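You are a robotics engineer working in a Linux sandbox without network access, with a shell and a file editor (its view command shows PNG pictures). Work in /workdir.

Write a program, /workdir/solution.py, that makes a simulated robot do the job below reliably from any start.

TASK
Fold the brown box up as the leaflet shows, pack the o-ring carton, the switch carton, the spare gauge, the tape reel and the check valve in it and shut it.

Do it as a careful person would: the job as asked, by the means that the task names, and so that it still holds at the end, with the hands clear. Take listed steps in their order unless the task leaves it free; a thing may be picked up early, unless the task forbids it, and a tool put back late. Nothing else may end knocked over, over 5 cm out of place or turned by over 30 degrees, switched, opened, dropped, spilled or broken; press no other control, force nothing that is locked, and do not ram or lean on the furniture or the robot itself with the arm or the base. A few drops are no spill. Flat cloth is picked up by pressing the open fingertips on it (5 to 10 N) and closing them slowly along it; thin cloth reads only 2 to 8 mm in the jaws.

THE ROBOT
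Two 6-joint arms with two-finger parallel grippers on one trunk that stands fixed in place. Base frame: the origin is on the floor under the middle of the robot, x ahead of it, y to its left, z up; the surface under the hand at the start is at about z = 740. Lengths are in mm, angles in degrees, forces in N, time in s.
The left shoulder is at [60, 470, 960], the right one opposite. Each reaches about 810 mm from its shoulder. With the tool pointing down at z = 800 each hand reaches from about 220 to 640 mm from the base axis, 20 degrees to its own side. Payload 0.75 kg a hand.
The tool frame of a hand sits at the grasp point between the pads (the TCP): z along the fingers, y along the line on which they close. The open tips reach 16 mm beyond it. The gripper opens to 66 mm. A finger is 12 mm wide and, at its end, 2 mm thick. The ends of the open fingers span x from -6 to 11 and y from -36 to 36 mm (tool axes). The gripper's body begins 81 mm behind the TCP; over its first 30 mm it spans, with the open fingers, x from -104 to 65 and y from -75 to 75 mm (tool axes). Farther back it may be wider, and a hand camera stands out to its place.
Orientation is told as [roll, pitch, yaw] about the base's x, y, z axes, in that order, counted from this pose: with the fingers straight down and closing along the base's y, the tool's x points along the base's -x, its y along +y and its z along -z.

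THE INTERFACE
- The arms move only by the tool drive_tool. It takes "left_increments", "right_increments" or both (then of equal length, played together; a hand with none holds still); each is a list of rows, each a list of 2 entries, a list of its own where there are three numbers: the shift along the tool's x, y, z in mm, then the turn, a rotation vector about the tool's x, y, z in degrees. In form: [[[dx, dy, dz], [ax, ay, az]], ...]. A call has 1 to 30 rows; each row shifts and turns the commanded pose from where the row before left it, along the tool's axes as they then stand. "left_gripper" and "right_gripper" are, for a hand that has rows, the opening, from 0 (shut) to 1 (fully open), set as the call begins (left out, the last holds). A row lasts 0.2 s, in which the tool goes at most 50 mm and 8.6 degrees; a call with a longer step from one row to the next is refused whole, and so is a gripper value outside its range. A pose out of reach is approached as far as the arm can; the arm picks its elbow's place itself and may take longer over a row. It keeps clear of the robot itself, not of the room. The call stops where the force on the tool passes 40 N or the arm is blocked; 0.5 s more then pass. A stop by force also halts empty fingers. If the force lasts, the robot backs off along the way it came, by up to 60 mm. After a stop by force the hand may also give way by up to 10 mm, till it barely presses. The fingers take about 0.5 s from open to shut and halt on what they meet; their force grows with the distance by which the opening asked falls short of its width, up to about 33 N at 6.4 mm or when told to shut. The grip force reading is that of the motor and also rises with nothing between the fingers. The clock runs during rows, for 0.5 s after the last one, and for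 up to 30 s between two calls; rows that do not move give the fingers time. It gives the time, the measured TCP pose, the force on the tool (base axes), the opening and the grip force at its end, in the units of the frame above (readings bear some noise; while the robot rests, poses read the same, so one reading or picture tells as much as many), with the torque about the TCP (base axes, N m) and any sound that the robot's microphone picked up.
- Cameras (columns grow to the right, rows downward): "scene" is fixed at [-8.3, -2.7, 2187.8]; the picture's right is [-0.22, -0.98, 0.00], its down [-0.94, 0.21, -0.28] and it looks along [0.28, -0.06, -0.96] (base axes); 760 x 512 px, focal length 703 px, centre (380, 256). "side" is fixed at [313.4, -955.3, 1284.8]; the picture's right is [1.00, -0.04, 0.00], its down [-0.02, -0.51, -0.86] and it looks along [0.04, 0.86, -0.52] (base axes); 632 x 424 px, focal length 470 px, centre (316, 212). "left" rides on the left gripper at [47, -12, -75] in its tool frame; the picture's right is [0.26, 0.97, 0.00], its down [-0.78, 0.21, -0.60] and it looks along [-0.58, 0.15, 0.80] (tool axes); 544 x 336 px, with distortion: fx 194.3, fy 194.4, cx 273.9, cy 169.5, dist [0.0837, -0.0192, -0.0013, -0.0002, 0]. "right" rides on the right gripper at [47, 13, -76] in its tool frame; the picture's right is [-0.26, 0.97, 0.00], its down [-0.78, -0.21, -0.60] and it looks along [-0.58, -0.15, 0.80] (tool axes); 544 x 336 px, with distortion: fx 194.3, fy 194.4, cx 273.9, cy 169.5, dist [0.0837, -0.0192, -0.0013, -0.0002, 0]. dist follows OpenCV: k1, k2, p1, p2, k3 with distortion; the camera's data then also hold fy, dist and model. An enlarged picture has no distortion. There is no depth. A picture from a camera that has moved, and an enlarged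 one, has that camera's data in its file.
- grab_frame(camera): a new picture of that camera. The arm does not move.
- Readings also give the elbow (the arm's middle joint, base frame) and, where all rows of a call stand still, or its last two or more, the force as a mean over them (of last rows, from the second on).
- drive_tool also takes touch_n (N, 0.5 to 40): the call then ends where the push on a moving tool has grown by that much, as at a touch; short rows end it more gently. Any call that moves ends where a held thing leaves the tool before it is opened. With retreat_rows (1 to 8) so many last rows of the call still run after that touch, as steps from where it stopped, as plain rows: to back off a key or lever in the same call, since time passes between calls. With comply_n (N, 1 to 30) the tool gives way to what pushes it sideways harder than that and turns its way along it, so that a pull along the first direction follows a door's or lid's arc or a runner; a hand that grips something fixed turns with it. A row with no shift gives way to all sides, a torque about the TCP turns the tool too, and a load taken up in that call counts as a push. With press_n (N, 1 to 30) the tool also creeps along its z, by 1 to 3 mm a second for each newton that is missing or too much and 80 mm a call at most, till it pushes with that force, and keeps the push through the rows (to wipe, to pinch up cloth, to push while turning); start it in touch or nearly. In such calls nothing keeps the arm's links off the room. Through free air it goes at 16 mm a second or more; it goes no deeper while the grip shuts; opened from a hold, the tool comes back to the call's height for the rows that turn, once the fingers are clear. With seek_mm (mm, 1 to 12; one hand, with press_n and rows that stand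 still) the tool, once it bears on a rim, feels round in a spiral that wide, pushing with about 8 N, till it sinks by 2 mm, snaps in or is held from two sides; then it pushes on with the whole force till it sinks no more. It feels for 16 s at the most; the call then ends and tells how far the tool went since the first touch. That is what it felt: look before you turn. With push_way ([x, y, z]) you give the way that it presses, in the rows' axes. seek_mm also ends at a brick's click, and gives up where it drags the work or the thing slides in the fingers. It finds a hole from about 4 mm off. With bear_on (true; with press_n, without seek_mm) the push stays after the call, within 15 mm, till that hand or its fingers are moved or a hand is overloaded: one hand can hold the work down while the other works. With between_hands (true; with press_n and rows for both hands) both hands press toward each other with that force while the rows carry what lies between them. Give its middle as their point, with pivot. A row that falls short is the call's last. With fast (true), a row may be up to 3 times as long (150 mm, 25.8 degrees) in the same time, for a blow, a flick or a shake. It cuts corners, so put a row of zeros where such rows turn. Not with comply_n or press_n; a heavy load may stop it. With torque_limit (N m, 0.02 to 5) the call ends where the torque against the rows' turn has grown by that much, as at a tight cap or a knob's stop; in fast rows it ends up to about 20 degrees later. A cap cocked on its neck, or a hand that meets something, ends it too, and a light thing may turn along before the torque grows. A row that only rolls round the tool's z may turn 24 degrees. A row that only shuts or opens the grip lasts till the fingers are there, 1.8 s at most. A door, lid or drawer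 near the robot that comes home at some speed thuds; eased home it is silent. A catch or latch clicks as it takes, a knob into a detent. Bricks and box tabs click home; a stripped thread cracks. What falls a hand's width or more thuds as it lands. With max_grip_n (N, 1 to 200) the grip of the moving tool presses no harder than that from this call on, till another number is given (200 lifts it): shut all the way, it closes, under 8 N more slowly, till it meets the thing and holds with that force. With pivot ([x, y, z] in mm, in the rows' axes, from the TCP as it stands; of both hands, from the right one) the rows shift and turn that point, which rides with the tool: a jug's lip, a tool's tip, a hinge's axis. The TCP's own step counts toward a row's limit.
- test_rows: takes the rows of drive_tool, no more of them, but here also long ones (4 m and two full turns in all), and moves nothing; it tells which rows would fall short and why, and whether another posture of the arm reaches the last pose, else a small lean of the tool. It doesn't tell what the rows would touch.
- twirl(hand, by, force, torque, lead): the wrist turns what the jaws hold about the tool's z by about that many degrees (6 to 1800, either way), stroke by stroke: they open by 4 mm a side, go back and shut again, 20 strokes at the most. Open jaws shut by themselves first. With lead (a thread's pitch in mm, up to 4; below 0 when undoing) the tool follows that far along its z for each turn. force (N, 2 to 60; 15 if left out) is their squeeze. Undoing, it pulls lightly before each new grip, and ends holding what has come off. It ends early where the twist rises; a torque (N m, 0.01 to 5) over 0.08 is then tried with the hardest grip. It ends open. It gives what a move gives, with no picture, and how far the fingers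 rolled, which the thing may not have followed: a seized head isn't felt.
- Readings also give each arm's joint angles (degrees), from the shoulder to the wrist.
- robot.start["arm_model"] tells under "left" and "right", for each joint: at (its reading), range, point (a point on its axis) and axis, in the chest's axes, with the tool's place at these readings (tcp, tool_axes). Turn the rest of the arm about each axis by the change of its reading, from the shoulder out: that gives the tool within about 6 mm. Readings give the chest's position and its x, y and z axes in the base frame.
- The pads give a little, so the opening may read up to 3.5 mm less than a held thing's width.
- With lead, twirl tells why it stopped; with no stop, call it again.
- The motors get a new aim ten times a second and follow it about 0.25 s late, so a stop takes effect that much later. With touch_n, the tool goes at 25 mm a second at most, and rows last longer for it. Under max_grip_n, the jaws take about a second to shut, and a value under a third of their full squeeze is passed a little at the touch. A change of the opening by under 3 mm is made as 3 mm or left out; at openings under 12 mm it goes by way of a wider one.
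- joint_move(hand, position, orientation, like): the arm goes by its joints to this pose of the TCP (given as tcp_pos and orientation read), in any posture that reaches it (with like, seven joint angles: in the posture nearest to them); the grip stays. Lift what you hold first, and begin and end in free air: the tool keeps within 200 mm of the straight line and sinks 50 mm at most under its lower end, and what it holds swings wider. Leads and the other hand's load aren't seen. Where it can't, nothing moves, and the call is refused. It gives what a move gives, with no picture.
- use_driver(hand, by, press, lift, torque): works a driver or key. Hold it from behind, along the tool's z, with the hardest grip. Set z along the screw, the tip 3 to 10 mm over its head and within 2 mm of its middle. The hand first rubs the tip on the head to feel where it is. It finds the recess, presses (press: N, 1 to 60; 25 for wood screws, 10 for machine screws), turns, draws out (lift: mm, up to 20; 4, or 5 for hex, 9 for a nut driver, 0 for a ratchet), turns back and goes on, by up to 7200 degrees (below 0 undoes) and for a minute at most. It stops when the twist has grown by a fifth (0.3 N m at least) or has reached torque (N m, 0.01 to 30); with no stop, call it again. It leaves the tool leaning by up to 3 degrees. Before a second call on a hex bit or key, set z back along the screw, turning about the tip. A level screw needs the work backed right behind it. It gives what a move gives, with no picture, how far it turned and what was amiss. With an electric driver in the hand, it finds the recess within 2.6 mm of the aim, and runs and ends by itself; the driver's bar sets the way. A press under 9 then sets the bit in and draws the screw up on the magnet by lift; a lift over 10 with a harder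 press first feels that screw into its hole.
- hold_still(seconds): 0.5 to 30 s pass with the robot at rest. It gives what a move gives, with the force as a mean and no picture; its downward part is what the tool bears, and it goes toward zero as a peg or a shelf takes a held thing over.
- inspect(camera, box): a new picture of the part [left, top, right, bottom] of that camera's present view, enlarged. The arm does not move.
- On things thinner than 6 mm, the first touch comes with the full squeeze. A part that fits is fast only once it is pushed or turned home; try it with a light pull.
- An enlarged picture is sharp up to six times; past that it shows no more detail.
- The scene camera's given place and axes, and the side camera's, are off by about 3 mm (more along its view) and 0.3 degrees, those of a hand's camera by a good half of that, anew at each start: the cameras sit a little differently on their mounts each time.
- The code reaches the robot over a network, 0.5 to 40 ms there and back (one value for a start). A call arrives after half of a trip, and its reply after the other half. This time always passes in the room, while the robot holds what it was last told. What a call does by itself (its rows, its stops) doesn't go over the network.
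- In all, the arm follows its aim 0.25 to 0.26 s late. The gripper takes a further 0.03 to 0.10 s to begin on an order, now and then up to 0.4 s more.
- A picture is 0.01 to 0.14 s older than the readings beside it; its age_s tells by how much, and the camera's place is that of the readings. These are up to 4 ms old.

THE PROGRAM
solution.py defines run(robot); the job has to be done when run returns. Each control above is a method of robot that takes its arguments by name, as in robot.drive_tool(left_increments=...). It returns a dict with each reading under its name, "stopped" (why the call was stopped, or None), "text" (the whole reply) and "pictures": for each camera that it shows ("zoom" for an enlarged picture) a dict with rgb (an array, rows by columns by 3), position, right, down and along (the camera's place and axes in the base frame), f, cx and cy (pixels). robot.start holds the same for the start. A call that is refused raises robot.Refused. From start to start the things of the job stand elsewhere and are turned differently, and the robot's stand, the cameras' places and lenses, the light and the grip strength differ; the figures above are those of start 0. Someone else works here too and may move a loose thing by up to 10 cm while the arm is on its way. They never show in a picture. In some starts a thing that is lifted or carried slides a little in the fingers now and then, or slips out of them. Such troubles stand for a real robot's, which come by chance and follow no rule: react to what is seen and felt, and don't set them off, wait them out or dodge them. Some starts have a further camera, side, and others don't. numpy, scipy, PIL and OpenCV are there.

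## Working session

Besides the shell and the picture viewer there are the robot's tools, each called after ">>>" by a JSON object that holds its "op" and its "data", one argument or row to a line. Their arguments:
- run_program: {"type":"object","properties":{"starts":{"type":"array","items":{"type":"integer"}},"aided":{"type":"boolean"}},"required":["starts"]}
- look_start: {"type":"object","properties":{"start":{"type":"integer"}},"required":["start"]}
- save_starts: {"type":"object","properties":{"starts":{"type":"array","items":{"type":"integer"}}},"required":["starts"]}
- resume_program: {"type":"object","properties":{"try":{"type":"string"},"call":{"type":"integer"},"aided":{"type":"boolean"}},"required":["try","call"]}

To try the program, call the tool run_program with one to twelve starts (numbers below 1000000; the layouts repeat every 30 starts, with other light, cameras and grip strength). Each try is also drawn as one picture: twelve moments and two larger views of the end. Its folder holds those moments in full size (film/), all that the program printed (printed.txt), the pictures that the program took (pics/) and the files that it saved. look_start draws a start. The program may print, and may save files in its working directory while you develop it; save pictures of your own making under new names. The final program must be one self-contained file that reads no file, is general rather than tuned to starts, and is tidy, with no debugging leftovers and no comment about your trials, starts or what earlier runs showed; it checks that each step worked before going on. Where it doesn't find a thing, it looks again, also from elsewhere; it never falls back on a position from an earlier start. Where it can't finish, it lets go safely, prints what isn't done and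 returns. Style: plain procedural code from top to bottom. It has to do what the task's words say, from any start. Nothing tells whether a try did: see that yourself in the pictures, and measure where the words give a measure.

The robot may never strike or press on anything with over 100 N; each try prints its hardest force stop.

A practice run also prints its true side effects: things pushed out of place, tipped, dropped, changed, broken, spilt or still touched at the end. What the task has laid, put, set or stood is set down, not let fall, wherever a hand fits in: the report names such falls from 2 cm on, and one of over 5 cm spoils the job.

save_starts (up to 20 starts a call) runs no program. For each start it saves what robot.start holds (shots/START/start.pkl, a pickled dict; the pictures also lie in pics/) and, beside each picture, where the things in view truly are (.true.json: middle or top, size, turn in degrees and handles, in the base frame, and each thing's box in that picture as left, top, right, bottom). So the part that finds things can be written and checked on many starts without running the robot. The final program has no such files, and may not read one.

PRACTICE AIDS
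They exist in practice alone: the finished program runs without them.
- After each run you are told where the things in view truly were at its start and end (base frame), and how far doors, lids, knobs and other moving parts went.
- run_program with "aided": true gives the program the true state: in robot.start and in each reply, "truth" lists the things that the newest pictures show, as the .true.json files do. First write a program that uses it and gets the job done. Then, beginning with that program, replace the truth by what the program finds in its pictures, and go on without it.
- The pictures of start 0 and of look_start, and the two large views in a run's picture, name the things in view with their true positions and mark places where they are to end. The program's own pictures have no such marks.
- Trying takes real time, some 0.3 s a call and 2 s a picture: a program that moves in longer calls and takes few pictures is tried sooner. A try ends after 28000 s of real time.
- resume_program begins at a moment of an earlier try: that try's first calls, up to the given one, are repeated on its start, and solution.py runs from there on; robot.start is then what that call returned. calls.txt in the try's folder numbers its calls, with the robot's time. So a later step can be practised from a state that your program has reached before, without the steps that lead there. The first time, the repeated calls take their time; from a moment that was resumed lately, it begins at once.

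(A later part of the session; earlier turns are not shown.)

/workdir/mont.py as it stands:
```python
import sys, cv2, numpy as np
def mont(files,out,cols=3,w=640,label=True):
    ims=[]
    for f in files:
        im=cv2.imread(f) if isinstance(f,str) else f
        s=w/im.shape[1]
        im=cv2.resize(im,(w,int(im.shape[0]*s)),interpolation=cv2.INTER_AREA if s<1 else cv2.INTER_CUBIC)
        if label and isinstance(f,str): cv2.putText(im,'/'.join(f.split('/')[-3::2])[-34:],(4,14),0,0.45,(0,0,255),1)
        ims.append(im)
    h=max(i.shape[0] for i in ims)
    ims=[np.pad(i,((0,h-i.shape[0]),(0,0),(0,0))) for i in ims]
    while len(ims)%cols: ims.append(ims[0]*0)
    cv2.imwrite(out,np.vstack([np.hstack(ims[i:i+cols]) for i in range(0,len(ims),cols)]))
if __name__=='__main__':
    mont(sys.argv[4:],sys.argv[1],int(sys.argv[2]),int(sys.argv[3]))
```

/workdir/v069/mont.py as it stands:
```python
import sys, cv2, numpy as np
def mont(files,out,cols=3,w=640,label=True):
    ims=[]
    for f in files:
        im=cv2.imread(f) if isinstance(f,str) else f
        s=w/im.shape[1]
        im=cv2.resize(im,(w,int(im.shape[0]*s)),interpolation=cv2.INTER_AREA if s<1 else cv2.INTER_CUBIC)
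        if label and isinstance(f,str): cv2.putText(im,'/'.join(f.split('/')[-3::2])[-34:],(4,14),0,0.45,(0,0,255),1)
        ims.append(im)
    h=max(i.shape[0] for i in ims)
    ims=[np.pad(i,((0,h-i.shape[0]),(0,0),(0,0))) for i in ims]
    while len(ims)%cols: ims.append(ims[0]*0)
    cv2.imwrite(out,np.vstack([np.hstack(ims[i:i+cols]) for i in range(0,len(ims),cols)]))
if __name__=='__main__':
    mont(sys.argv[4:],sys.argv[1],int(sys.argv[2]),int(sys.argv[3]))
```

```bash
cd /workdir; cat runs/072_start40/log.txt | cut -c1-230; ls runs/072_start40; python3 mont.py v/a.png 3 560 runs/072_start40/snap*.png
```

```text
look01 s 268 [] err [ 0.6 -5.5 -1. ] rim=90(94) inner=90(85)
   cover 0.85
look02 ss 410 [] err [ 0.4 -5.5 -1. ] rim=90(94) inner=90(85)
ears 93.83815671480491 93.71677573778132 
=== shove back ear- 65
shoved r d [-1.6  2.1  0.8] rot [ 0.  -0.3  0.3] F [ 4.1  5.  -1. ] w 0.0 14.3 | BE-=60
after shove r d [-0.4  0.2  1. ] rot [ 0.  -0.2 -0.1] F [ 0.4  0.3 -1.8] w 0.0 14.2 | BE-=75
look03 s 263 [] err [ 0.6 -5.5 -1. ] BE-=94(75) rim=90(94) inner=90(85)
   cover 0.85
look04 ss 410 [] err [ 0.4 -5.5 -1. ] rim=90(94) inner=90(85)
1737 s: nudge_ear back ear-
nudge back ear- 0.29 right [0, 35, 180]
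   close 0.01 0.16
look05 r 47 [ 0.   0.2  0.1 -0.1 -0.2 -0.1] err [ 0.6 -5.5 -1. ] rim=90(94) inner=90(85)
nudged r d [1.1 0.4 1.2] rot [ 0.  -0.1 -0.2] F [-2.9 -2.6  1.1] w 0.0 14.4 | BE-=105
look06 s 262 [] err [ 0.6 -5.5 -1. ] BE-=76(95) rim=90(94) inner=90(85)
   cover 0.85
look07 ss 407 [] err [ 0.4 -5.5 -1. ] rim=90(94) inner=90(85)
ears 95.89124202973038 93.76571544973626 {'back ear+': 93.7, 'back ear-': 95.0}
=== shove back ear+ 45
shoved r d [ 0.2  2.3 -0.2] rot [ 0.1 -0.2  0.1] F [ 2.4  3.4 -1.3] w 0.0 14.0 | BE+=38 BE-=95
after shove r d [-0.1  0.9 -0.3] rot [ 0.  -0.1  0. ] F [ 0.   0.1 -2. ] w 0.0 14.3 | BE+=69
look08 s 259 [] err [ 0.6 -5.5 -1. ] BE+=94(69) rim=90(94) inner=90(85)
   cover 0.85
look09 ss 410 [] err [ 0.4 -5.5 -1. ] rim=90(94) inner=90(85)
1790 s: nudge_ear back ear+
nudge back ear+ 0.08 right [0, 35, 180]
   close 0.00 0.27
look10 r 33 [-0.  -0.  -0.   0.1 -0.1  0. ] err [ 0.3 -5.5 -1. ] rim=90(94) inner=90(85)
nudged r d [ 2.2 -1.4 -0.4] rot [-0.1 -0.  -0.2] F [-1.9 -3.1  0.9] w 0.0 14.3 | BE+=103
look11 s 256 [] err [ 0.6 -5.5 -1. ] BE+=70(89) rim=90(94) inner=90(85)
   cover 0.85
look12 ss 409 [] err [ 0.4 -5.5 -1. ] rim=90(94) inner=90(85)
ears 95.92955613577725 89.65555779570973 {'back ear+': 89.0, 'back ear-': 94.8}
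=== shove back ear- 30
shoved r d [-0.1  1.1  1.6] rot [ 0.1 -0.1  0.4] F [-4.  -3.8  0.7] w 0.0 14.1 | BE+=89 BE-=24
after shove r d [ 2.3 -0.3  0.4] rot [-0.1 -0.1  0.3] F [ 0.1  0.4 -1.9] w 0.0 14.2 | BE-=55
look13 s 263 [] err [ 0.6 -5.5 -1. ] BE-=96(55) rim=90(94) inner=90(85)
   cover 0.85
look14 ss 414 [] err [ 0.5 -5.5 -1. ] rim=90(94) inner=90(85)
1842 s: nudge_ear back ear-
nudge back ear- 0.29 right [0, 35, 180]
   close 0.00 0.13
look15 r 46 [ 0.   0.   0.   0.   0.1 -0. ] err [ 0.5 -5.5 -1.1] rim=90(94) inner=90(85)
nudged r d [-0.2 -0.5  0. ] rot [-0.1 -0.3 -0.1] F [-2.9 -3.   1.1] w 0.0 14.2 | BE-=104
look16 s 257 [] err [ 0.6 -5.5 -1. ] BE-=56(75) rim=90(94) inner=90(85)
   cover 0.85
look17 ss 414 [] err [ 0.4 -5.5 -1. ] rim=90(94) inner=90(85)
1869 s: nudge_ear back ear-
nudge back ear- 0.38 right [0, 35, 90]
   close 0.03 0.58
look18 r 27 [ 0.  -0.   0.   0.1  0.   0.1] err [ 0.5 -5.5 -1. ] rim=90(94) inner=90(85)
nudged r d [ 2.7 -1.1  0.6] rot [-0.2 -0.2 -0.2] F [-3.1 -3.2  1.1] w 0.0 13.8 | BE-=107
look19 s 259 [] err [ 0.6 -5.5 -1. ] rim=90(94) inner=90(85)
   cover 0.85
look20 ss 404 [] err [ 0.4 -5.5 -1. ] rim=90(94) inner=90(85)
1892 s: nudge_ear back ear-
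nudge back ear- 0.4 right [0, 35, 90]
   close 0.03 0.58
look21 r 27 [0. 0. 0. 0. 0. 0.] err [ 0.5 -5.5 -1. ] rim=90(94) inner=90(85)
nudged r d [ 1.5 -1.8  0.4] rot [ 0.2 -0.1 -0.2] F [-3.1 -3.5  1.4] w 0.0 14.8 | BE-=111
look22 s 257 [] err [ 0.6 -5.5 -1. ] rim=90(94) inner=90(85)
   cover 0.85
look23 ss 399 [] err [ 0.4 -5.5 -1. ] rim=90(94) inner=90(85)
1915 s: nudge_ear back ear-
nudge back ear- 0.43 right [0, 35, 90]
   close 0.03 0.59
look24 r 28 [ 0. -0.  0.  0. -0. -0.] err [ 0.5 -5.5 -1. ] rim=90(94) inner=90(85)
nudged r d [ 1.2 -2.7  1.2] rot [-0.2  0.   0. ] F [-3.3 -3.5  1.6] w 0.0 14.5 | BE-=115
look25 s 261 [] err [ 0.6 -5.5 -1. ] rim=90(94) inner=90(85)
   cover 0.85
look26 ss 410 [] err [ 0.4 -5.5 -1. ] rim=90(94) inner=90(85)
1939 s: nudge_ear back ear-
nudge back ear- 0.44 right [0, 35, 90]
   close 0.02 0.59
look27 r 27 [ 0. -0. -0. -0. -0. -0.] err [ 0.4 -5.5 -1. ] rim=90(94) inner=90(85)
nudged r d [ 0.4 -2.4  0.5] rot [ 0. -0.  0.] F [-3.2 -3.6  0.8] w 0.0 14.9 | BE-=120
FAILED Traceback (most recent call last):
  File "solution.py", line 2315, in run
    square_ears(); print('ears',S.box[far],S.box[near],{k:v for k,v in true_angles().items() if 'back ear' in k})
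    ~~~~~~~~~~~^^
  File "solution.py", line 2128, in square_ears
    raise Trouble("a back ear overhangs the back wall")
<run_path>.Trouble: a back ear overhangs the back wall

calls.txt
film
film.png
log.txt
look01.jpg
look01.pkl
look02.jpg
look02.pkl
look03.jpg
look03.pkl
look04.jpg
look04.pkl
look05.jpg
look05.pkl
look06.jpg
look06.pkl
look07.jpg
look07.pkl
look08.jpg
look08.pkl
look09.jpg
look09.pkl
look10.jpg
look10.pkl
look11.jpg
look11.pkl
look12.jpg
look12.pkl
look13.jpg
look13.pkl
look14.jpg
look14.pkl
look15.jpg
look15.pkl
look16.jpg
look16.pkl
look17.jpg
look17.pkl
look18.jpg
look18.pkl
look19.jpg
look19.pkl
look20.jpg
look20.pkl
look21.jpg
look21.pkl
look22.jpg
look22.pkl
look23.jpg
look23.pkl
look24.jpg
look24.pkl
look25.jpg
look25.pkl
look26.jpg
look26.pkl
look27.jpg
look27.pkl
pics
printed.txt
solution.py[ WARN:0@0.025] global loadsave.cpp:275 findDecoder imread_('runs/072_start40/snap*.png'): can't open/read file: check file path/integrity
Traceback (most recent call last):
  File "/workdir/mont.py", line 15, in <module>
    mont(sys.argv[4:],sys.argv[1],int(sys.argv[2]),int(sys.argv[3]))
    ~~~~^^^^^^^^^^^^^^^^^^^^^^^^^^^^^^^^^^^^^^^^^^^^^^^^^^^^^^^^^^^^
  File "/workdir/mont.py", line 6, in mont
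    s=w/im.shape[1]
        ^^^^^^^^
AttributeError: 'NoneType' object has no attribute 'shape'
```

View /workdir/v/a.png

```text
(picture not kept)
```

```bash
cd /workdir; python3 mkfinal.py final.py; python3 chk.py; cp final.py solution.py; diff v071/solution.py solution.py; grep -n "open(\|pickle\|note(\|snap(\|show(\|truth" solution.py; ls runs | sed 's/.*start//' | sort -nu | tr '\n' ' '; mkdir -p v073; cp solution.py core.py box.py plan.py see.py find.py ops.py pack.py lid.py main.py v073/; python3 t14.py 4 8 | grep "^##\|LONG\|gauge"
```

```text
UNUSED run
[]
1647c1647
<     length = 56 if name == "spare gauge" else THINGS[name][0][0]
---
>     length = 70 if name == "spare gauge" else THINGS[name][0][0]
1652c1652
<         place = (*box_point(x, y - 7 * flip * (name == "spare gauge"))[:2], S.box["yaw"] + 90 * flip)
---
>         place = (*box_point(x, y)[:2], S.box["yaw"] + 90 * flip)
1705a1706,1723
> def nudge_ear(name, far):
>     """Push a back ear in again with a fingertip, so far, till the back wall has room to rise behind it."""
>     def poses(hand, *way):
>         path = [poke_pose(name, {**S.box, name: angle}, spot, -1, *way) for angle in np.linspace(first, far, 8)]
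>         return [raised(path[0])] + path
>     spot, first = (np.sign(GRIDS[name][0, 0]) * 134, 129), S.box[name] - 25
>     options = [((veer / 40) ** 2 + ((tilt - 35) / 30) ** 2, hand, veer, tilt, roll) for hand in HANDS
>                for veer in (-30, -15, 0, 15, 30) for tilt in (25, 35, 45) for roll in (0, 90, 180, -90)]
>     cost, (hand, *way) = ranked(options, poses, [around(), others_than(name)])[0]
>     afford(cost)
>     go({hand: poses(hand, *way)[0]})
>     look_close(hand)
>     path = [pose[:2] for pose in poses(hand, *way)[1:]]
>     move(hand, *path, pace=6, wait=3)
>     move(hand, *path[::-1], pace=10, wait=0)
>     rise(hand)
> 
> 
2071a2090,2102
> def square_ears():
>     """See that the back ears still stand square after the packing, and push in any that overhangs the back wall."""
>     for tries in range(5):
>         look_over(*pair("back ear"))
>         astray = [name for name in pair("back ear") if S.box[name] < 86 - 2 * tries]
>         if not astray:
>             return
>         for name in astray:
>             attempt(nudge_ear, name, 104 + 5 * tries)
>             park()
>     raise Trouble("a back ear overhangs the back wall")
> 
> 
2085c2116
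<          ("packing", pack), ("shutting the lid", shut)]
---
>          ("packing", pack), ("squaring the back ears", square_ears), ("shutting the lid", shut)]
0 1 2 3 4 5 6 7 8 9 10 11 12 13 14 15 16 17 18 19 20 21 22 23 24 25 26 27 28 29 32 34 35 36 37 38 40 41 44 46 49 ## raising the sides 397 cpu 16
## turning the ears in 828 cpu 66
## locking the front wall 967 cpu 6
## creasing the lid's wings and flap 1320 cpu 18
1404 s: carry spare gauge
    carry spare gauge 0.04 right (180, 0, 0, 0) [326. -37. -90.]
## packing 1535 cpu 2
## squaring the back ears 1535 cpu 0
## shutting the lid 1777 cpu 2
73 s: carry spare gauge
    carry spare gauge 0.61 right (0, 0, 0, 0) [ 520.  -500.    -3.7]
## raising the sides 392 cpu 17
## turning the ears in 816 cpu 65
## locking the front wall 955 cpu 6
## creasing the lid's wings and flap 1308 cpu 19
1403 s: carry spare gauge
    carry spare gauge 0.22 right (0, 0, 0, 0) [418. -28. -90.]
## packing 1575 cpu 3
## squaring the back ears 1575 cpu 0
## shutting the lid 1817 cpu 2
```

>>> {"op": "run_program", "data": {
  "starts": [23,113,120,121,123,125,126,129,132,133,135,138]
}}

```text
start 23: the program ran to its end; ended at 2089 s after 939 calls; force stops 0; side effects: none; picture: runs/073_start23/film.png
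truly, at the start (base frame, mm): brown box middle [427.0, 77.0, 741.0], turned 167.0 degrees; o-ring carton middle [328.0, 297.0, 750.0], turned 149.0 degrees; brown box inside top [426.0, 75.0, 743.0], turned 167.0 degrees; switch carton middle [542.0, -244.0, 750.0], turned -39.0 degrees; spare gauge middle [279.0, -418.0, 751.0], turned -8.0 degrees; tape reel middle [641.0, 297.0, 748.0], turned -90.0 degrees; check valve middle [518.0, -374.0, 750.0], turned -17.0 degrees; brown box lid middle [376.0, -138.0, 741.0], turned to 0.0 degrees (shut 90.0, open 0.0); brown box right lid wing middle [261.0, -115.0, 741.0], turned to 0.0 degrees (shut 90.0, open 0.0); brown box lid flap middle [353.0, -239.0, 741.0], turned to 0.0 degrees (shut 90.0, open 0.0); brown box back wall middle [401.0, -33.0, 741.0], turned to -0.0 degrees (shut 90.0, open 0.0); brown box right back ear middle [277.0, -3.0, 741.0], turned to 0.0 degrees (shut 90.0, open 0.0); brown box right side middle [302.0, 106.0, 741.0], turned to 0.0 degrees (shut 90.0, open 0.0); brown box left lid wing middle [490.0, -169.0, 741.0], turned to 0.0 degrees (shut 90.0, open 0.0); brown box right front ear middle [328.0, 216.0, 741.0], turned to -0.0 degrees (shut 90.0, open 0.0); brown box left back ear middle [526.0, -62.0, 741.0], turned to 0.0 degrees (shut 90.0, open 0.0)
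truly, at the end (base frame, mm): brown box middle [379.0, 38.0, 741.0], turned -179.0 degrees; o-ring carton middle [342.0, 68.0, 753.0], turned 91.0 degrees; brown box inside top [379.0, 36.0, 743.0], turned -179.0 degrees; switch carton middle [371.0, -4.0, 753.0], turned 92.0 degrees; spare gauge middle [425.0, 5.0, 754.0], turned -178.0 degrees; tape reel middle [414.0, 76.0, 751.0], turned -135.0 degrees; check valve middle [327.0, -2.0, 753.0], turned -90.0 degrees
truly, parts that move: brown box lid turns from 90 (shut) to 0 (open) degrees: 0 at the start, -1 to 94.6 on the way, 94.5 at the end; brown box right lid wing turns from 90 (shut) to 0 (open) degrees: 0 at the start, 0 to 172 on the way, 98.1 at the end; brown box lid flap turns from 90 (shut) to 0 (open) degrees: 0 at the start, 0 to 134.3 on the way, 85.2 at the end; brown box back wall turns from 90 (shut) to 0 (open) degrees: -0 at the start, -0.2 to 90.6 on the way, 87.8 at the end; brown box right back ear turns from 90 (shut) to 0 (open) degrees: 0 at the start, -78.8 to 172 on the way, 89.5 at the end; brown box right side turns from 90 (shut) to 0 (open) degrees: 0 at the start, 0 to 161.3 on the way, 89.6 at the end; brown box left lid wing turns from 90 (shut) to 0 (open) degrees: 0 at the start, 0 to 172 on the way, 91.2 at the end; brown box right front ear turns from 90 (shut) to 0 (open) degrees: -0 at the start, -78.8 to 172 on the way, 89.6 at the end
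74 s: carry o-ring carton
125 s: carry switch carton
153 s: drag
188 s: pinch side+
242 s: drag
275 s: pinch side-
313 s: pinch side-
358 s: bend side-
413 s: drag
462 s: bend side+
527 s: drag
570 s: fold_ear front ear-
621 s: squeeze_ear front ear-
681 s: fold_ear back ear-
734 s: squeeze_ear back ear-
794 s: drag
840 s: fold_ear front ear+
895 s: squeeze_ear front ear+
948 s: fold_ear back ear+
1012 s: squeeze_ear back ear+
1063 s: pinch inner
1116 s: roll_front
1193 s: carry check valve
1232 s: carry switch carton
1281 s: drag
1316 s: pinch wing+
1365 s: pinch wing-
1407 s: bend wing-
1458 s: pinch wing-
1500 s: bend wing-
1550 s: bend wing+
1604 s: drag
1643 s: pinch flap
1683 s: bend flap
1737 s: carry tape reel
1782 s: carry o-ring carton
1821 s: carry spare gauge
1869 s: carry switch carton
1917 s: carry check valve
1965 s: shut_lid
2066 s: look_at_lid
The box is folded, packed and shut.

start 113: the program ran to its end; ended at 1912 s after 865 calls; force stops 0; side effects: none; picture: runs/073_start113/film.png
truly, at the start (base frame, mm): brown box middle [427.0, 77.0, 741.0], turned 167.0 degrees; o-ring carton middle [328.0, 297.0, 750.0], turned 149.0 degrees; brown box inside top [426.0, 75.0, 743.0], turned 167.0 degrees; switch carton middle [542.0, -244.0, 750.0], turned -39.0 degrees; spare gauge middle [279.0, -418.0, 751.0], turned -8.0 degrees; tape reel middle [641.0, 297.0, 748.0], turned -90.0 degrees; check valve middle [518.0, -374.0, 750.0], turned -17.0 degrees; brown box lid flap middle [353.0, -239.0, 741.0], turned to 0.0 degrees (shut 90.0, open 0.0); brown box lid middle [376.0, -138.0, 741.0], turned to 0.0 degrees (shut 90.0, open 0.0); brown box left lid wing middle [490.0, -169.0, 741.0], turned to 0.0 degrees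 (shut 90.0, open 0.0); brown box right lid wing middle [261.0, -115.0, 741.0], turned to 0.0 degrees (shut 90.0, open 0.0); brown box back wall middle [401.0, -33.0, 741.0], turned to -0.0 degrees (shut 90.0, open 0.0); brown box right side middle [302.0, 106.0, 741.0], turned to 0.0 degrees (shut 90.0, open 0.0); brown box left back ear middle [526.0, -62.0, 741.0], turned to 0.0 degrees (shut 90.0, open 0.0); brown box right back ear middle [277.0, -3.0, 741.0], turned to 0.0 degrees (shut 90.0, open 0.0); brown box right front ear middle [328.0, 216.0, 741.0], turned to -0.0 degrees (shut 90.0, open 0.0)
truly, at the end (base frame, mm): brown box middle [384.0, 35.0, 741.0], turned -180.0 degrees; o-ring carton middle [347.0, 68.0, 753.0], turned 91.0 degrees; brown box inside top [384.0, 34.0, 743.0], turned -180.0 degrees; switch carton middle [376.0, -10.0, 753.0], turned -90.0 degrees; spare gauge middle [430.0, -1.0, 754.0], turned -178.0 degrees; tape reel middle [418.0, 74.0, 751.0], turned -135.0 degrees; check valve middle [333.0, -5.0, 753.0], turned 89.0 degrees
truly, parts that move: brown box lid flap turns from 90 (shut) to 0 (open) degrees: 0 at the start, 0 to 130.8 on the way, 85.3 at the end; brown box lid turns from 90 (shut) to 0 (open) degrees: 0 at the start, -0.9 to 94.6 on the way, 94.5 at the end; brown box left lid wing turns from 90 (shut) to 0 (open) degrees: 0 at the start, 0 to 172 on the way, 92.9 at the end; brown box right lid wing turns from 90 (shut) to 0 (open) degrees: 0 at the start, 0 to 172 on the way, 97.2 at the end; brown box back wall turns from 90 (shut) to 0 (open) degrees: -0 at the start, -0.1 to 90.6 on the way, 87.8 at the end; brown box right side turns from 90 (shut) to 0 (open) degrees: 0 at the start, 0 to 160.7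 on the way, 90.1 at the end; brown box left back ear turns from 90 (shut) to 0 (open) degrees: 0 at the start, -77.1 to 172 on the way, 89.5 at the end; brown box right back ear turns from 90 (shut) to 0 (open) degrees: 0 at the start, -76.7 to 172 on the way, 89.5 at the end
75 s: carry o-ring carton
126 s: carry switch carton
162 s: drag
189 s: pinch side+
240 s: pinch side+
286 s: drag
316 s: pinch side-
361 s: bend side-
419 s: bend side+
487 s: drag
527 s: fold_ear front ear-
578 s: squeeze_ear front ear-
639 s: fold_ear back ear-
693 s: squeeze_ear back ear-
755 s: drag
800 s: fold_ear front ear+
854 s: squeeze_ear front ear+
908 s: fold_ear back ear+
972 s: squeeze_ear back ear+
1024 s: pinch inner
1076 s: roll_front
1169 s: carry check valve
1204 s: drag
1241 s: pinch wing+
1290 s: pinch wing-
1335 s: bend wing-
1386 s: bend wing+
1438 s: drag
1470 s: pinch flap
1510 s: bend flap
1564 s: carry tape reel
1609 s: carry o-ring carton
1647 s: carry spare gauge
1696 s: carry switch carton
1743 s: carry check valve
1787 s: shut_lid
1890 s: look_at_lid
The box is folded, packed and shut.

start 120: the program ran to its end; ended at 2118 s after 964 calls; force stops 0; side effects: none; picture: runs/073_start120/film.png
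truly, at the start (base frame, mm): brown box middle [333.0, 23.0, 741.0], turned -176.0 degrees; o-ring carton middle [360.0, 293.0, 750.0], turned -36.0 degrees; brown box inside top [334.0, 21.0, 743.0], turned -176.0 degrees; switch carton middle [650.0, -234.0, 750.0], turned 8.0 degrees; spare gauge middle [391.0, -499.0, 751.0], turned -63.0 degrees; tape reel middle [291.0, 381.0, 748.0], turned -154.0 degrees; check valve middle [244.0, -366.0, 750.0], turned -82.0 degrees; brown box left front ear middle [453.0, 145.0, 741.0], turned to -0.0 degrees (shut 90.0, open 0.0); brown box front wall middle [325.0, 136.0, 741.0], turned to -0.0 degrees (shut 90.0, open 0.0); brown box wall top middle [323.0, 166.0, 741.0], turned to -0.0 degrees (shut 90.0, open 0.0); brown box inner wall middle [321.0, 195.0, 741.0], turned to -0.0 degrees (shut 90.0, open 0.0); brown box left side middle [461.0, 32.0, 741.0], turned to 0.0 degrees (shut 90.0, open 0.0); brown box right front ear middle [198.0, 126.0, 741.0], turned to -0.0 degrees (shut 90.0, open 0.0); brown box left back ear middle [469.0, -80.0, 741.0], turned to 0.0 degrees (shut 90.0, open 0.0); brown box right side middle [206.0, 14.0, 741.0], turned to 0.0 degrees (shut 90.0, open 0.0); brown box back wall middle [342.0, -90.0, 741.0], turned to -0.0 degrees (shut 90.0, open 0.0)
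truly, at the end (base frame, mm): brown box middle [375.0, 42.0, 741.0], turned 179.0 degrees; o-ring carton middle [339.0, 75.0, 753.0], turned 89.0 degrees; brown box inside top [375.0, 40.0, 743.0], turned 179.0 degrees; switch carton middle [369.0, 2.0, 753.0], turned 90.0 degrees; spare gauge middle [422.0, 12.0, 754.0], turned -178.0 degrees; tape reel middle [413.0, 78.0, 751.0], turned 129.0 degrees; check valve middle [323.0, 4.0, 753.0], turned -92.0 degrees
truly, parts that move: brown box left front ear turns from 90 (shut) to 0 (open) degrees: -0 at the start, -76.2 to 172 on the way, 89.6 at the end; brown box front wall turns from 90 (shut) to 0 (open) degrees: -0 at the start, -1 to 91.2 on the way, 89.5 at the end; brown box wall top turns from 90 (shut) to 0 (open) degrees: -0 at the start, -1.5 to 95 on the way, 94.9 at the end; brown box inner wall turns from 90 (shut) to 0 (open) degrees: -0 at the start, -0.1 to 110.4 on the way, 84.4 at the end; brown box left side turns from 90 (shut) to 0 (open) degrees: 0 at the start, 0 to 160.5 on the way, 91.1 at the end; brown box right front ear turns from 90 (shut) to 0 (open) degrees: -0 at the start, -76 to 172 on the way, 89.6 at the end; brown box left back ear turns from 90 (shut) to 0 (open) degrees: 0 at the start, -76.1 to 172 on the way, 89.5 at the end; brown box right side turns from 90 (shut) to 0 (open) degrees: 0 at the start, 0 to 160.4 on the way, 91.2 at the end
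73 s: carry o-ring carton
124 s: carry check valve
163 s: drag
191 s: pinch side+
241 s: pinch side-
280 s: pinch side-
320 s: pinch side-
359 s: pinch side-
397 s: pinch side-
434 s: pinch side-
472 s: drag
503 s: pinch side-
543 s: pinch side-
588 s: bend side-
647 s: bend side+
717 s: drag
758 s: fold_ear front ear-
809 s: squeeze_ear front ear-
869 s: fold_ear back ear-
921 s: squeeze_ear back ear-
970 s: drag
1017 s: fold_ear front ear+
1071 s: squeeze_ear front ear+
1124 s: fold_ear back ear+
1187 s: squeeze_ear back ear+
1244 s: pinch inner
1297 s: roll_front
1374 s: drag
1412 s: pinch wing+
1460 s: pinch wing-
1508 s: bend wing-
1559 s: bend wing+
1612 s: drag
1643 s: pinch flap
1684 s: bend flap
1736 s: carry tape reel
1776 s: carry o-ring carton
1796 s: carry o-ring carton
1844 s: carry spare gauge
1890 s: carry switch carton
1956 s: carry check valve
1997 s: shut_lid
2096 s: look_at_lid
The box is folded, packed and shut.

start 121: the program ran to its end; ended at 1966 s after 888 calls; force stops 0; side effects: none; picture: runs/073_start121/film.png
truly, at the start (base frame, mm): brown box middle [456.0, 88.0, 741.0], turned -177.0 degrees; o-ring carton middle [403.0, 338.0, 750.0], turned -61.0 degrees; brown box inside top [456.0, 86.0, 743.0], turned -177.0 degrees; switch carton middle [512.0, -358.0, 750.0], turned -110.0 degrees; spare gauge middle [427.0, -325.0, 751.0], turned 41.0 degrees; tape reel middle [641.0, 404.0, 748.0], turned -18.0 degrees; check valve middle [335.0, -287.0, 750.0], turned -39.0 degrees; brown box right front ear middle [322.0, 193.0, 741.0], turned to -0.0 degrees (shut 90.0, open 0.0); brown box right side middle [328.0, 81.0, 741.0], turned to 0.0 degrees (shut 90.0, open 0.0); brown box right lid wing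 middle [351.0, -143.0, 741.0], turned to 0.0 degrees (shut 90.0, open 0.0); brown box front wall middle [450.0, 201.0, 741.0], turned to -0.0 degrees (shut 90.0, open 0.0); brown box wall top middle [449.0, 231.0, 741.0], turned to -0.0 degrees (shut 90.0, open 0.0); brown box right back ear middle [334.0, -31.0, 741.0], turned to 0.0 degrees (shut 90.0, open 0.0); brown box inner wall middle [447.0, 260.0, 741.0], turned to -0.0 degrees (shut 90.0, open 0.0); brown box lid middle [468.0, -133.0, 741.0], turned to 0.0 degrees (shut 90.0, open 0.0); brown box back wall middle [462.0, -25.0, 741.0], turned to -0.0 degrees (shut 90.0, open 0.0)
truly, at the end (base frame, mm): brown box middle [379.0, 40.0, 741.0], turned -180.0 degrees; o-ring carton middle [341.0, 70.0, 753.0], turned 90.0 degrees; brown box inside top [379.0, 38.0, 743.0], turned -180.0 degrees; switch carton middle [373.0, -4.0, 753.0], turned -90.0 degrees; spare gauge middle [427.0, -13.0, 754.0], turned -5.0 degrees; tape reel middle [414.0, 78.0, 751.0], turned -107.0 degrees; check valve middle [328.0, -4.0, 753.0], turned 90.0 degrees
truly, parts that move: brown box right front ear turns from 90 (shut) to 0 (open) degrees: -0 at the start, -77.7 to 172 on the way, 89.6 at the end; brown box right side turns from 90 (shut) to 0 (open) degrees: 0 at the start, 0 to 160.9 on the way, 90 at the end; brown box right lid wing turns from 90 (shut) to 0 (open) degrees: 0 at the start, 0 to 172 on the way, 97.3 at the end; brown box front wall turns from 90 (shut) to 0 (open) degrees: -0 at the start, -0.3 to 91 on the way, 89.5 at the end; brown box wall top turns from 90 (shut) to 0 (open) degrees: -0 at the start, -0.4 to 97.3 on the way, 94.9 at the end; brown box right back ear turns from 90 (shut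) to 0 (open) degrees: 0 at the start, -77.6 to 172 on the way, 89.5 at the end; brown box inner wall turns from 90 (shut) to 0 (open) degrees: -0 at the start, -0 to 109.5 on the way, 84.3 at the end; brown box lid turns from 90 (shut) to 0 (open) degrees: 0 at the start, -0.8 to 94.6 on the way, 94.5 at the end
75 s: carry o-ring carton
125 s: carry switch carton
170 s: carry spare gauge
207 s: carry check valve
244 s: pinch side+
297 s: drag
327 s: pinch side-
367 s: pinch side-
412 s: bend side-
470 s: bend side+
543 s: drag
583 s: fold_ear front ear-
635 s: squeeze_ear front ear-
696 s: fold_ear back ear-
750 s: squeeze_ear back ear-
810 s: drag
854 s: fold_ear front ear+
908 s: squeeze_ear front ear+
963 s: fold_ear back ear+
1028 s: squeeze_ear back ear+
1085 s: pinch inner
1138 s: roll_front
1218 s: drag
1257 s: pinch wing+
1306 s: pinch wing-
1347 s: pinch wing-
1392 s: bend wing-
1441 s: bend wing+
1494 s: drag
1527 s: pinch flap
1564 s: bend flap
1617 s: carry tape reel
1657 s: carry o-ring carton
1705 s: carry spare gauge
1750 s: carry switch carton
1797 s: carry check valve
1842 s: shut_lid
1944 s: look_at_lid
The box is folded, packed and shut.

start 123: the program ran to its end; ended at 1977 s after 883 calls; force stops 0; side effects: none; picture: runs/073_start123/film.png
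truly, at the start (base frame, mm): brown box middle [438.0, 29.0, 741.0], turned 164.0 degrees; o-ring carton middle [306.0, 309.0, 750.0], turned -158.0 degrees; brown box inside top [438.0, 27.0, 743.0], turned 164.0 degrees; switch carton middle [652.0, -272.0, 750.0], turned -115.0 degrees; spare gauge middle [365.0, -387.0, 751.0], turned 84.0 degrees; tape reel middle [466.0, 343.0, 748.0], turned 149.0 degrees; check valve middle [530.0, -437.0, 750.0], turned 14.0 degrees; brown box right lid wing middle [263.0, -154.0, 741.0], turned to 0.0 degrees (shut 90.0, open 0.0); brown box lid middle [376.0, -183.0, 741.0], turned to 0.0 degrees (shut 90.0, open 0.0); brown box right back ear middle [284.0, -43.0, 741.0], turned to 0.0 degrees (shut 90.0, open 0.0); brown box back wall middle [407.0, -80.0, 741.0], turned to -0.0 degrees (shut 90.0, open 0.0); brown box right side middle [315.0, 65.0, 741.0], turned to 0.0 degrees (shut 90.0, open 0.0); brown box lid flap middle [348.0, -283.0, 741.0], turned to 0.0 degrees (shut 90.0, open 0.0); brown box right front ear middle [347.0, 173.0, 741.0], turned to -0.0 degrees (shut 90.0, open 0.0); brown box left lid wing middle [488.0, -220.0, 741.0], turned to 0.0 degrees (shut 90.0, open 0.0); brown box left back ear middle [530.0, -115.0, 741.0], turned to 0.0 degrees (shut 90.0, open 0.0)
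truly, at the end (base frame, mm): brown box middle [385.0, 36.0, 741.0], turned 179.0 degrees; o-ring carton middle [347.0, 72.0, 753.0], turned 89.0 degrees; brown box inside top [385.0, 34.0, 743.0], turned 179.0 degrees; switch carton middle [378.0, -5.0, 753.0], turned -90.0 degrees; spare gauge middle [430.0, -13.0, 754.0], turned -2.0 degrees; tape reel middle [423.0, 72.0, 751.0], turned -129.0 degrees; check valve middle [335.0, -4.0, 753.0], turned 88.0 degrees
truly, parts that move: brown box right lid wing turns from 90 (shut) to 0 (open) degrees: 0 at the start, 0 to 172 on the way, 97.2 at the end; brown box lid turns from 90 (shut) to 0 (open) degrees: 0 at the start, -1 to 94.6 on the way, 94.5 at the end; brown box right back ear turns from 90 (shut) to 0 (open) degrees: 0 at the start, -78.6 to 172 on the way, 89.5 at the end; brown box back wall turns from 90 (shut) to 0 (open) degrees: -0 at the start, -0.2 to 90.6 on the way, 87.8 at the end; brown box right side turns from 90 (shut) to 0 (open) degrees: 0 at the start, 0 to 161.2 on the way, 90.3 at the end; brown box lid flap turns from 90 (shut) to 0 (open) degrees: 0 at the start, 0 to 135.5 on the way, 85.2 at the end; brown box right front ear turns from 90 (shut) to 0 (open) degrees: -0 at the start, -78.6 to 172 on the way, 89.6 at the end; brown box left lid wing turns from 90 (shut) to 0 (open) degrees: 0 at the start, 0 to 172 on the way, 92.1 at the end
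75 s: carry tape reel
122 s: carry spare gauge
153 s: carry o-ring carton
174 s: carry o-ring carton
222 s: drag
249 s: pinch side+
303 s: drag
333 s: pinch side-
375 s: pinch side-
418 s: bend side-
477 s: drag
523 s: bend side+
588 s: drag
631 s: fold_ear front ear-
683 s: squeeze_ear front ear-
742 s: fold_ear back ear-
795 s: squeeze_ear back ear-
856 s: drag
900 s: fold_ear front ear+
955 s: squeeze_ear front ear+
1008 s: fold_ear back ear+
1072 s: squeeze_ear back ear+
1130 s: pinch inner
1184 s: roll_front
1268 s: drag
1305 s: pinch wing+
1355 s: pinch wing-
1401 s: bend wing-
1450 s: bend wing+
1504 s: drag
1535 s: pinch flap
1574 s: bend flap
1628 s: carry tape reel
1674 s: carry o-ring carton
1720 s: carry spare gauge
1766 s: carry switch carton
1810 s: carry check valve
1851 s: shut_lid
1954 s: look_at_lid
The box is folded, packed and shut.

start 125: the program ran to its end; ended at 1935 s after 865 calls; force stops 0; side effects: none; picture: runs/073_start125/film.png
truly, at the start (base frame, mm): brown box middle [423.0, -63.0, 741.0], turned -19.0 degrees; o-ring carton middle [353.0, 339.0, 750.0], turned 172.0 degrees; brown box inside top [424.0, -62.0, 743.0], turned -19.0 degrees; switch carton middle [357.0, -520.0, 750.0], turned 43.0 degrees; spare gauge middle [403.0, -343.0, 751.0], turned 48.0 degrees; tape reel middle [445.0, 494.0, 748.0], turned -100.0 degrees; check valve middle [541.0, -499.0, 750.0], turned 151.0 degrees; brown box left back ear middle [339.0, 85.0, 741.0], turned to 0.0 degrees (shut 90.0, open 0.0); brown box left side middle [302.0, -21.0, 741.0], turned to 0.0 degrees (shut 90.0, open 0.0); brown box back wall middle [460.0, 44.0, 741.0], turned to -0.0 degrees (shut 90.0, open 0.0); brown box left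 lid wing middle [386.0, 188.0, 741.0], turned to 0.0 degrees (shut 90.0, open 0.0); brown box lid middle [496.0, 146.0, 741.0], turned to 0.0 degrees (shut 90.0, open 0.0); brown box inner wall middle [366.0, -226.0, 741.0], turned to -0.0 degrees (shut 90.0, open 0.0); brown box wall top middle [376.0, -198.0, 741.0], turned to -0.0 degrees (shut 90.0, open 0.0); brown box left front ear middle [265.0, -127.0, 741.0], turned to -0.0 degrees (shut 90.0, open 0.0); brown box front wall middle [386.0, -170.0, 741.0], turned to -0.0 degrees (shut 90.0, open 0.0)
truly, at the end (base frame, mm): brown box middle [368.0, -40.0, 741.0], turned -1.0 degrees; o-ring carton middle [409.0, -3.0, 753.0], turned -90.0 degrees; brown box inside top [368.0, -38.0, 743.0], turned -1.0 degrees; switch carton middle [373.0, -67.0, 753.0], turned -90.0 degrees; spare gauge middle [320.0, -74.0, 754.0], turned -2.0 degrees; tape reel middle [333.0, 8.0, 751.0], turned 169.0 degrees; check valve middle [422.0, -67.0, 761.0], turned 89.0 degrees
truly, parts that move: brown box left back ear turns from 90 (shut) to 0 (open) degrees: 0 at the start, -76.9 to 172 on the way, 89.5 at the end; brown box left side turns from 90 (shut) to 0 (open) degrees: 0 at the start, 0 to 160.7 on the way, 89.9 at the end; brown box back wall turns from 90 (shut) to 0 (open) degrees: -0 at the start, -0.2 to 90.6 on the way, 87.8 at the end; brown box left lid wing turns from 90 (shut) to 0 (open) degrees: 0 at the start, 0 to 172 on the way, 96.8 at the end; brown box lid turns from 90 (shut) to 0 (open) degrees: 0 at the start, -1 to 94.6 on the way, 94.5 at the end; brown box inner wall turns from 90 (shut) to 0 (open) degrees: -0 at the start, -0 to 109.5 on the way, 84.3 at the end; brown box wall top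 turns from 90 (shut) to 0 (open) degrees: -0 at the start, -4.3 to 97.2 on the way, 94.9 at the end; brown box left front ear turns from 90 (shut) to 0 (open) degrees: -0 at the start, -76.9 to 172 on the way, 89.6 at the end
74 s: carry spare gauge
125 s: carry o-ring carton
158 s: drag
190 s: pinch side-
240 s: drag
272 s: pinch side+
318 s: bend side+
376 s: bend side-
444 s: drag
489 s: fold_ear front ear+
540 s: squeeze_ear front ear+
602 s: fold_ear back ear+
654 s: squeeze_ear back ear+
714 s: drag
757 s: fold_ear front ear-
811 s: squeeze_ear front ear-
866 s: fold_ear back ear-
930 s: squeeze_ear back ear-
988 s: pinch inner
1044 s: roll_front
1128 s: drag
1159 s: pinch wing-
1208 s: drag
1245 s: pinch wing+
1286 s: pinch wing+
1331 s: bend wing+
1382 s: bend wing-
1444 s: drag
1483 s: pinch flap
1524 s: bend flap
1580 s: carry tape reel
1619 s: carry o-ring carton
1667 s: carry spare gauge
1714 s: carry switch carton
1765 s: carry check valve
1811 s: shut_lid
1912 s: look_at_lid
The box is folded, packed and shut.

start 126: the program ran to its end; ended at 2062 s after 939 calls; force stops 0; side effects: none; picture: runs/073_start126/film.png
truly, at the start (base frame, mm): brown box middle [478.0, 175.0, 741.0], turned 162.0 degrees; o-ring carton middle [478.0, 546.0, 750.0], turned 173.0 degrees; brown box inside top [478.0, 174.0, 743.0], turned 162.0 degrees; switch carton middle [387.0, -246.0, 750.0], turned 1.0 degrees; spare gauge middle [620.0, -232.0, 751.0], turned 85.0 degrees; tape reel middle [406.0, 446.0, 748.0], turned 146.0 degrees; check valve middle [468.0, -281.0, 750.0], turned -45.0 degrees; brown box lid flap middle [380.0, -134.0, 741.0], turned to 0.0 degrees (shut 90.0, open 0.0); brown box lid middle [412.0, -36.0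, 741.0], turned to 0.0 degrees (shut 90.0, open 0.0); brown box right lid wing middle [298.0, -4.0, 741.0], turned to 0.0 degrees (shut 90.0, open 0.0); brown box right front ear middle [390.0, 321.0, 741.0], turned to -0.0 degrees (shut 90.0, open 0.0); brown box left lid wing middle [523.0, -74.0, 741.0], turned to 0.0 degrees (shut 90.0, open 0.0); brown box front wall middle [512.0, 283.0, 741.0], turned to -0.0 degrees (shut 90.0, open 0.0); brown box back wall middle [444.0, 67.0, 741.0], turned to -0.0 degrees (shut 90.0, open 0.0); brown box wall top middle [521.0, 312.0, 741.0], turned to -0.0 degrees (shut 90.0, open 0.0); brown box right side middle [356.0, 214.0, 741.0], turned to 0.0 degrees (shut 90.0, open 0.0)
truly, at the end (base frame, mm): brown box middle [377.0, 47.0, 741.0], turned -179.0 degrees; o-ring carton middle [338.0, 85.0, 753.0], turned 92.0 degrees; brown box inside top [377.0, 45.0, 743.0], turned -179.0 degrees; switch carton middle [371.0, 1.0, 753.0], turned 92.0 degrees; spare gauge middle [427.0, 16.0, 754.0], turned -176.0 degrees; tape reel middle [412.0, 86.0, 751.0], turned -123.0 degrees; check valve middle [327.0, 9.0, 753.0], turned -89.0 degrees
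truly, parts that move: brown box lid flap turns from 90 (shut) to 0 (open) degrees: 0 at the start, 0 to 133.1 on the way, 85.2 at the end; brown box lid turns from 90 (shut) to 0 (open) degrees: 0 at the start, -1 to 94.6 on the way, 94.5 at the end; brown box right lid wing turns from 90 (shut) to 0 (open) degrees: 0 at the start, 0 to 172 on the way, 97.2 at the end; brown box right front ear turns from 90 (shut) to 0 (open) degrees: -0 at the start, -78.1 to 172 on the way, 89.6 at the end; brown box left lid wing turns from 90 (shut) to 0 (open) degrees: 0 at the start, 0 to 172 on the way, 90.5 at the end; brown box front wall turns from 90 (shut) to 0 (open) degrees: -0 at the start, -0.2 to 90.8 on the way, 89.5 at the end; brown box back wall turns from 90 (shut) to 0 (open) degrees: -0 at the start, -0.2 to 90.6 on the way, 87.8 at the end; brown box wall top turns from 90 (shut) to 0 (open) degrees: -0 at the start, -0.4 to 97.6 on the way, 94.9 at the end
75 s: carry check valve
118 s: carry switch carton
156 s: carry check valve
189 s: carry check valve
237 s: carry spare gauge
287 s: drag
322 s: pinch side+
372 s: drag
405 s: pinch side-
441 s: pinch side-
484 s: bend side-
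541 s: bend side+
612 s: drag
651 s: fold_ear front ear-
703 s: squeeze_ear front ear-
764 s: fold_ear back ear-
817 s: squeeze_ear back ear-
877 s: drag
923 s: fold_ear front ear+
978 s: squeeze_ear front ear+
1032 s: fold_ear back ear+
1094 s: squeeze_ear back ear+
1145 s: pinch inner
1198 s: roll_front
1288 s: drag
1321 s: pinch wing+
1369 s: drag
1404 s: pinch wing-
1450 s: bend wing-
1499 s: bend wing+
1551 s: drag
1590 s: pinch flap
1630 s: bend flap
1684 s: carry tape reel
1728 s: carry o-ring carton
1764 s: carry o-ring carton
1809 s: carry spare gauge
1858 s: carry switch carton
1896 s: carry check valve
1937 s: shut_lid
2039 s: look_at_lid
The box is folded, packed and shut.

start 129: the program ran to its end; ended at 2029 s after 926 calls; force stops 0; side effects: none; picture: runs/073_start129/film.png
truly, at the start (base frame, mm): brown box middle [455.0, 93.0, 741.0], turned -174.0 degrees; o-ring carton middle [475.0, 353.0, 750.0], turned 171.0 degrees; brown box inside top [455.0, 91.0, 743.0], turned -174.0 degrees; switch carton middle [387.0, -437.0, 750.0], turned -147.0 degrees; spare gauge middle [469.0, -393.0, 751.0], turned -13.0 degrees; tape reel middle [580.0, 349.0, 748.0], turned 136.0 degrees; check valve middle [364.0, -351.0, 750.0], turned 31.0 degrees; brown box right lid wing middle [359.0, -142.0, 741.0], turned to 0.0 degrees (shut 90.0, open 0.0); brown box lid middle [476.0, -128.0, 741.0], turned to 0.0 degrees (shut 90.0, open 0.0); brown box lid flap middle [486.0, -231.0, 741.0], turned to 0.0 degrees (shut 90.0, open 0.0); brown box right front ear middle [317.0, 192.0, 741.0], turned to -0.0 degrees (shut 90.0, open 0.0); brown box right back ear middle [338.0, -32.0, 741.0], turned to 0.0 degrees (shut 90.0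, open 0.0); brown box right side middle [327.0, 80.0, 741.0], turned to 0.0 degrees (shut 90.0, open 0.0); brown box back wall middle [466.0, -20.0, 741.0], turned to -0.0 degrees (shut 90.0, open 0.0); brown box front wall middle [444.0, 205.0, 741.0], turned to -0.0 degrees (shut 90.0, open 0.0); brown box wall top middle [441.0, 235.0, 741.0], turned to -0.0 degrees (shut 90.0, open 0.0)
truly, at the end (base frame, mm): brown box middle [369.0, 42.0, 741.0], turned -177.0 degrees; o-ring carton middle [323.0, 68.0, 753.0], turned 92.0 degrees; brown box inside top [369.0, 41.0, 743.0], turned -177.0 degrees; switch carton middle [364.0, -1.0, 753.0], turned 94.0 degrees; spare gauge middle [414.0, -4.0, 754.0], turned -4.0 degrees; tape reel middle [402.0, 81.0, 751.0], turned -126.0 degrees; check valve middle [319.0, -1.0, 753.0], turned -87.0 degrees
truly, parts that move: brown box right lid wing turns from 90 (shut) to 0 (open) degrees: 0 at the start, 0 to 172 on the way, 98.1 at the end; brown box lid turns from 90 (shut) to 0 (open) degrees: 0 at the start, -2.5 to 94.6 on the way, 94.4 at the end; brown box lid flap turns from 90 (shut) to 0 (open) degrees: 0 at the start, 0 to 135.1 on the way, 85.3 at the end; brown box right front ear turns from 90 (shut) to 0 (open) degrees: -0 at the start, -78.7 to 172 on the way, 89.6 at the end; brown box right back ear turns from 90 (shut) to 0 (open) degrees: 0 at the start, -78.6 to 172 on the way, 89.5 at the end; brown box right side turns from 90 (shut) to 0 (open) degrees: 0 at the start, 0 to 161.2 on the way, 90.1 at the end; brown box back wall turns from 90 (shut) to 0 (open) degrees: -0 at the start, -0.2 to 90.6 on the way, 87.8 at the end; brown box front wall turns from 90 (shut) to 0 (open) degrees: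 -0 at the start, -0.3 to 90.8 on the way, 89.5 at the end
73 s: carry o-ring carton
121 s: carry spare gauge
162 s: carry check valve
196 s: carry tape reel
230 s: drag
269 s: pinch side+
312 s: drag
346 s: pinch side-
385 s: pinch side-
427 s: bend side-
485 s: bend side+
553 s: drag
597 s: fold_ear front ear-
648 s: squeeze_ear front ear-
710 s: fold_ear back ear-
764 s: squeeze_ear back ear-
823 s: drag
866 s: fold_ear front ear+
920 s: squeeze_ear front ear+
973 s: fold_ear back ear+
1030 s: squeeze_ear back ear+
1087 s: pinch inner
1140 s: roll_front
1229 s: drag
1261 s: pinch wing+
1307 s: drag
1347 s: pinch wing-
1389 s: pinch wing-
1432 s: bend wing-
1480 s: bend wing+
1539 s: drag
1581 s: pinch flap
1621 s: bend flap
1679 s: carry tape reel
1725 s: carry o-ring carton
1766 s: carry spare gauge
1815 s: carry switch carton
1861 s: carry check valve
1905 s: shut_lid
2006 s: look_at_lid
The box is folded, packed and shut.

start 132: the program ran to its end; ended at 2095 s after 937 calls; force stops 1, the hardest at 40 N; side effects: none; picture: runs/073_start132/film.png
truly, at the start (base frame, mm): brown box middle [495.0, 30.0, 741.0], turned 170.0 degrees; o-ring carton middle [350.0, 401.0, 750.0], turned 172.0 degrees; brown box inside top [495.0, 29.0, 743.0], turned 170.0 degrees; switch carton middle [598.0, -351.0, 750.0], turned -37.0 degrees; spare gauge middle [474.0, -434.0, 751.0], turned -38.0 degrees; tape reel middle [613.0, 315.0, 748.0], turned 31.0 degrees; check valve middle [344.0, -350.0, 750.0], turned -15.0 degrees; brown box right lid wing middle [340.0, -170.0, 741.0], turned to 0.0 degrees (shut 90.0, open 0.0); brown box lid middle [456.0, -187.0, 741.0], turned to 0.0 degrees (shut 90.0, open 0.0); brown box right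 back ear middle [349.0, -58.0, 741.0], turned to 0.0 degrees (shut 90.0, open 0.0); brown box back wall middle [475.0, -81.0, 741.0], turned to -0.0 degrees (shut 90.0, open 0.0); brown box lid flap middle [438.0, -289.0, 741.0], turned to 0.0 degrees (shut 90.0, open 0.0); brown box left lid wing middle [571.0, -211.0, 741.0], turned to 0.0 degrees (shut 90.0, open 0.0); brown box right front ear middle [389.0, 164.0, 741.0], turned to -0.0 degrees (shut 90.0, open 0.0); brown box right side middle [369.0, 53.0, 741.0], turned to 0.0 degrees (shut 90.0, open 0.0); brown box left back ear middle [601.0, -103.0, 741.0], turned to 0.0 degrees (shut 90.0, open 0.0)
truly, at the end (base frame, mm): brown box middle [381.0, 36.0, 741.0], turned 180.0 degrees; o-ring carton middle [343.0, 68.0, 753.0], turned 90.0 degrees; brown box inside top [381.0, 34.0, 743.0], turned 180.0 degrees; switch carton middle [377.0, -11.0, 753.0], turned -91.0 degrees; spare gauge middle [429.0, -15.0, 754.0], turned -2.0 degrees; tape reel middle [415.0, 72.0, 751.0], turned 115.0 degrees; check valve middle [330.0, -1.0, 753.0], turned -90.0 degrees
truly, parts that move: brown box right lid wing turns from 90 (shut) to 0 (open) degrees: 0 at the start, 0 to 172 on the way, 94.1 at the end; brown box lid turns from 90 (shut) to 0 (open) degrees: 0 at the start, -1 to 94.6 on the way, 94.5 at the end; brown box right back ear turns from 90 (shut) to 0 (open) degrees: 0 at the start, -78.4 to 172 on the way, 89.5 at the end; brown box back wall turns from 90 (shut) to 0 (open) degrees: -0 at the start, -0.2 to 90.6 on the way, 87.8 at the end; brown box lid flap turns from 90 (shut) to 0 (open) degrees: 0 at the start, 0 to 135.6 on the way, 85.2 at the end; brown box left lid wing turns from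 90 (shut) to 0 (open) degrees: 0 at the start, 0 to 172 on the way, 92.6 at the end; brown box right front ear turns from 90 (shut) to 0 (open) degrees: -0 at the start, -78.5 to 172 on the way, 89.6 at the end; brown box right side turns from 90 (shut) to 0 (open) degrees: 0 at the start, 0 to 161.2 on the way, 90.1 at the end
74 s: carry check valve
134 s: drag
160 s: pinch side+
201 s: pinch side+
248 s: carry tape reel
285 s: drag
314 s: pinch side-
352 s: pinch side-
396 s: pinch side-
pinch was stopped: stopped in row 4 (left hand): the force on the tool passed its limit at 40 N (the readings are from after the stop); the commanded pose is now the measured one
438 s: bend side-
497 s: drag
542 s: bend side+
601 s: drag
646 s: fold_ear front ear-
696 s: squeeze_ear front ear-
755 s: fold_ear back ear-
808 s: squeeze_ear back ear-
867 s: drag
910 s: fold_ear front ear+
965 s: squeeze_ear front ear+
1018 s: fold_ear back ear+
1082 s: squeeze_ear back ear+
1134 s: pinch inner
1187 s: roll_front
1270 s: carry spare gauge
1317 s: drag
1348 s: pinch wing+
1395 s: drag
1432 s: pinch wing-
1472 s: pinch wing-
1516 s: bend wing-
1567 s: bend wing+
1628 s: drag
1671 s: pinch flap
1709 s: bend flap
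1763 s: carry tape reel
1810 s: carry o-ring carton
1844 s: carry spare gauge
1890 s: carry switch carton
1935 s: carry check valve
1972 s: shut_lid
2072 s: look_at_lid
The box is folded, packed and shut.

start 133: the program ran to its end; ended at 2019 s after 910 calls; force stops 0; side effects: none; picture: runs/073_start133/film.png
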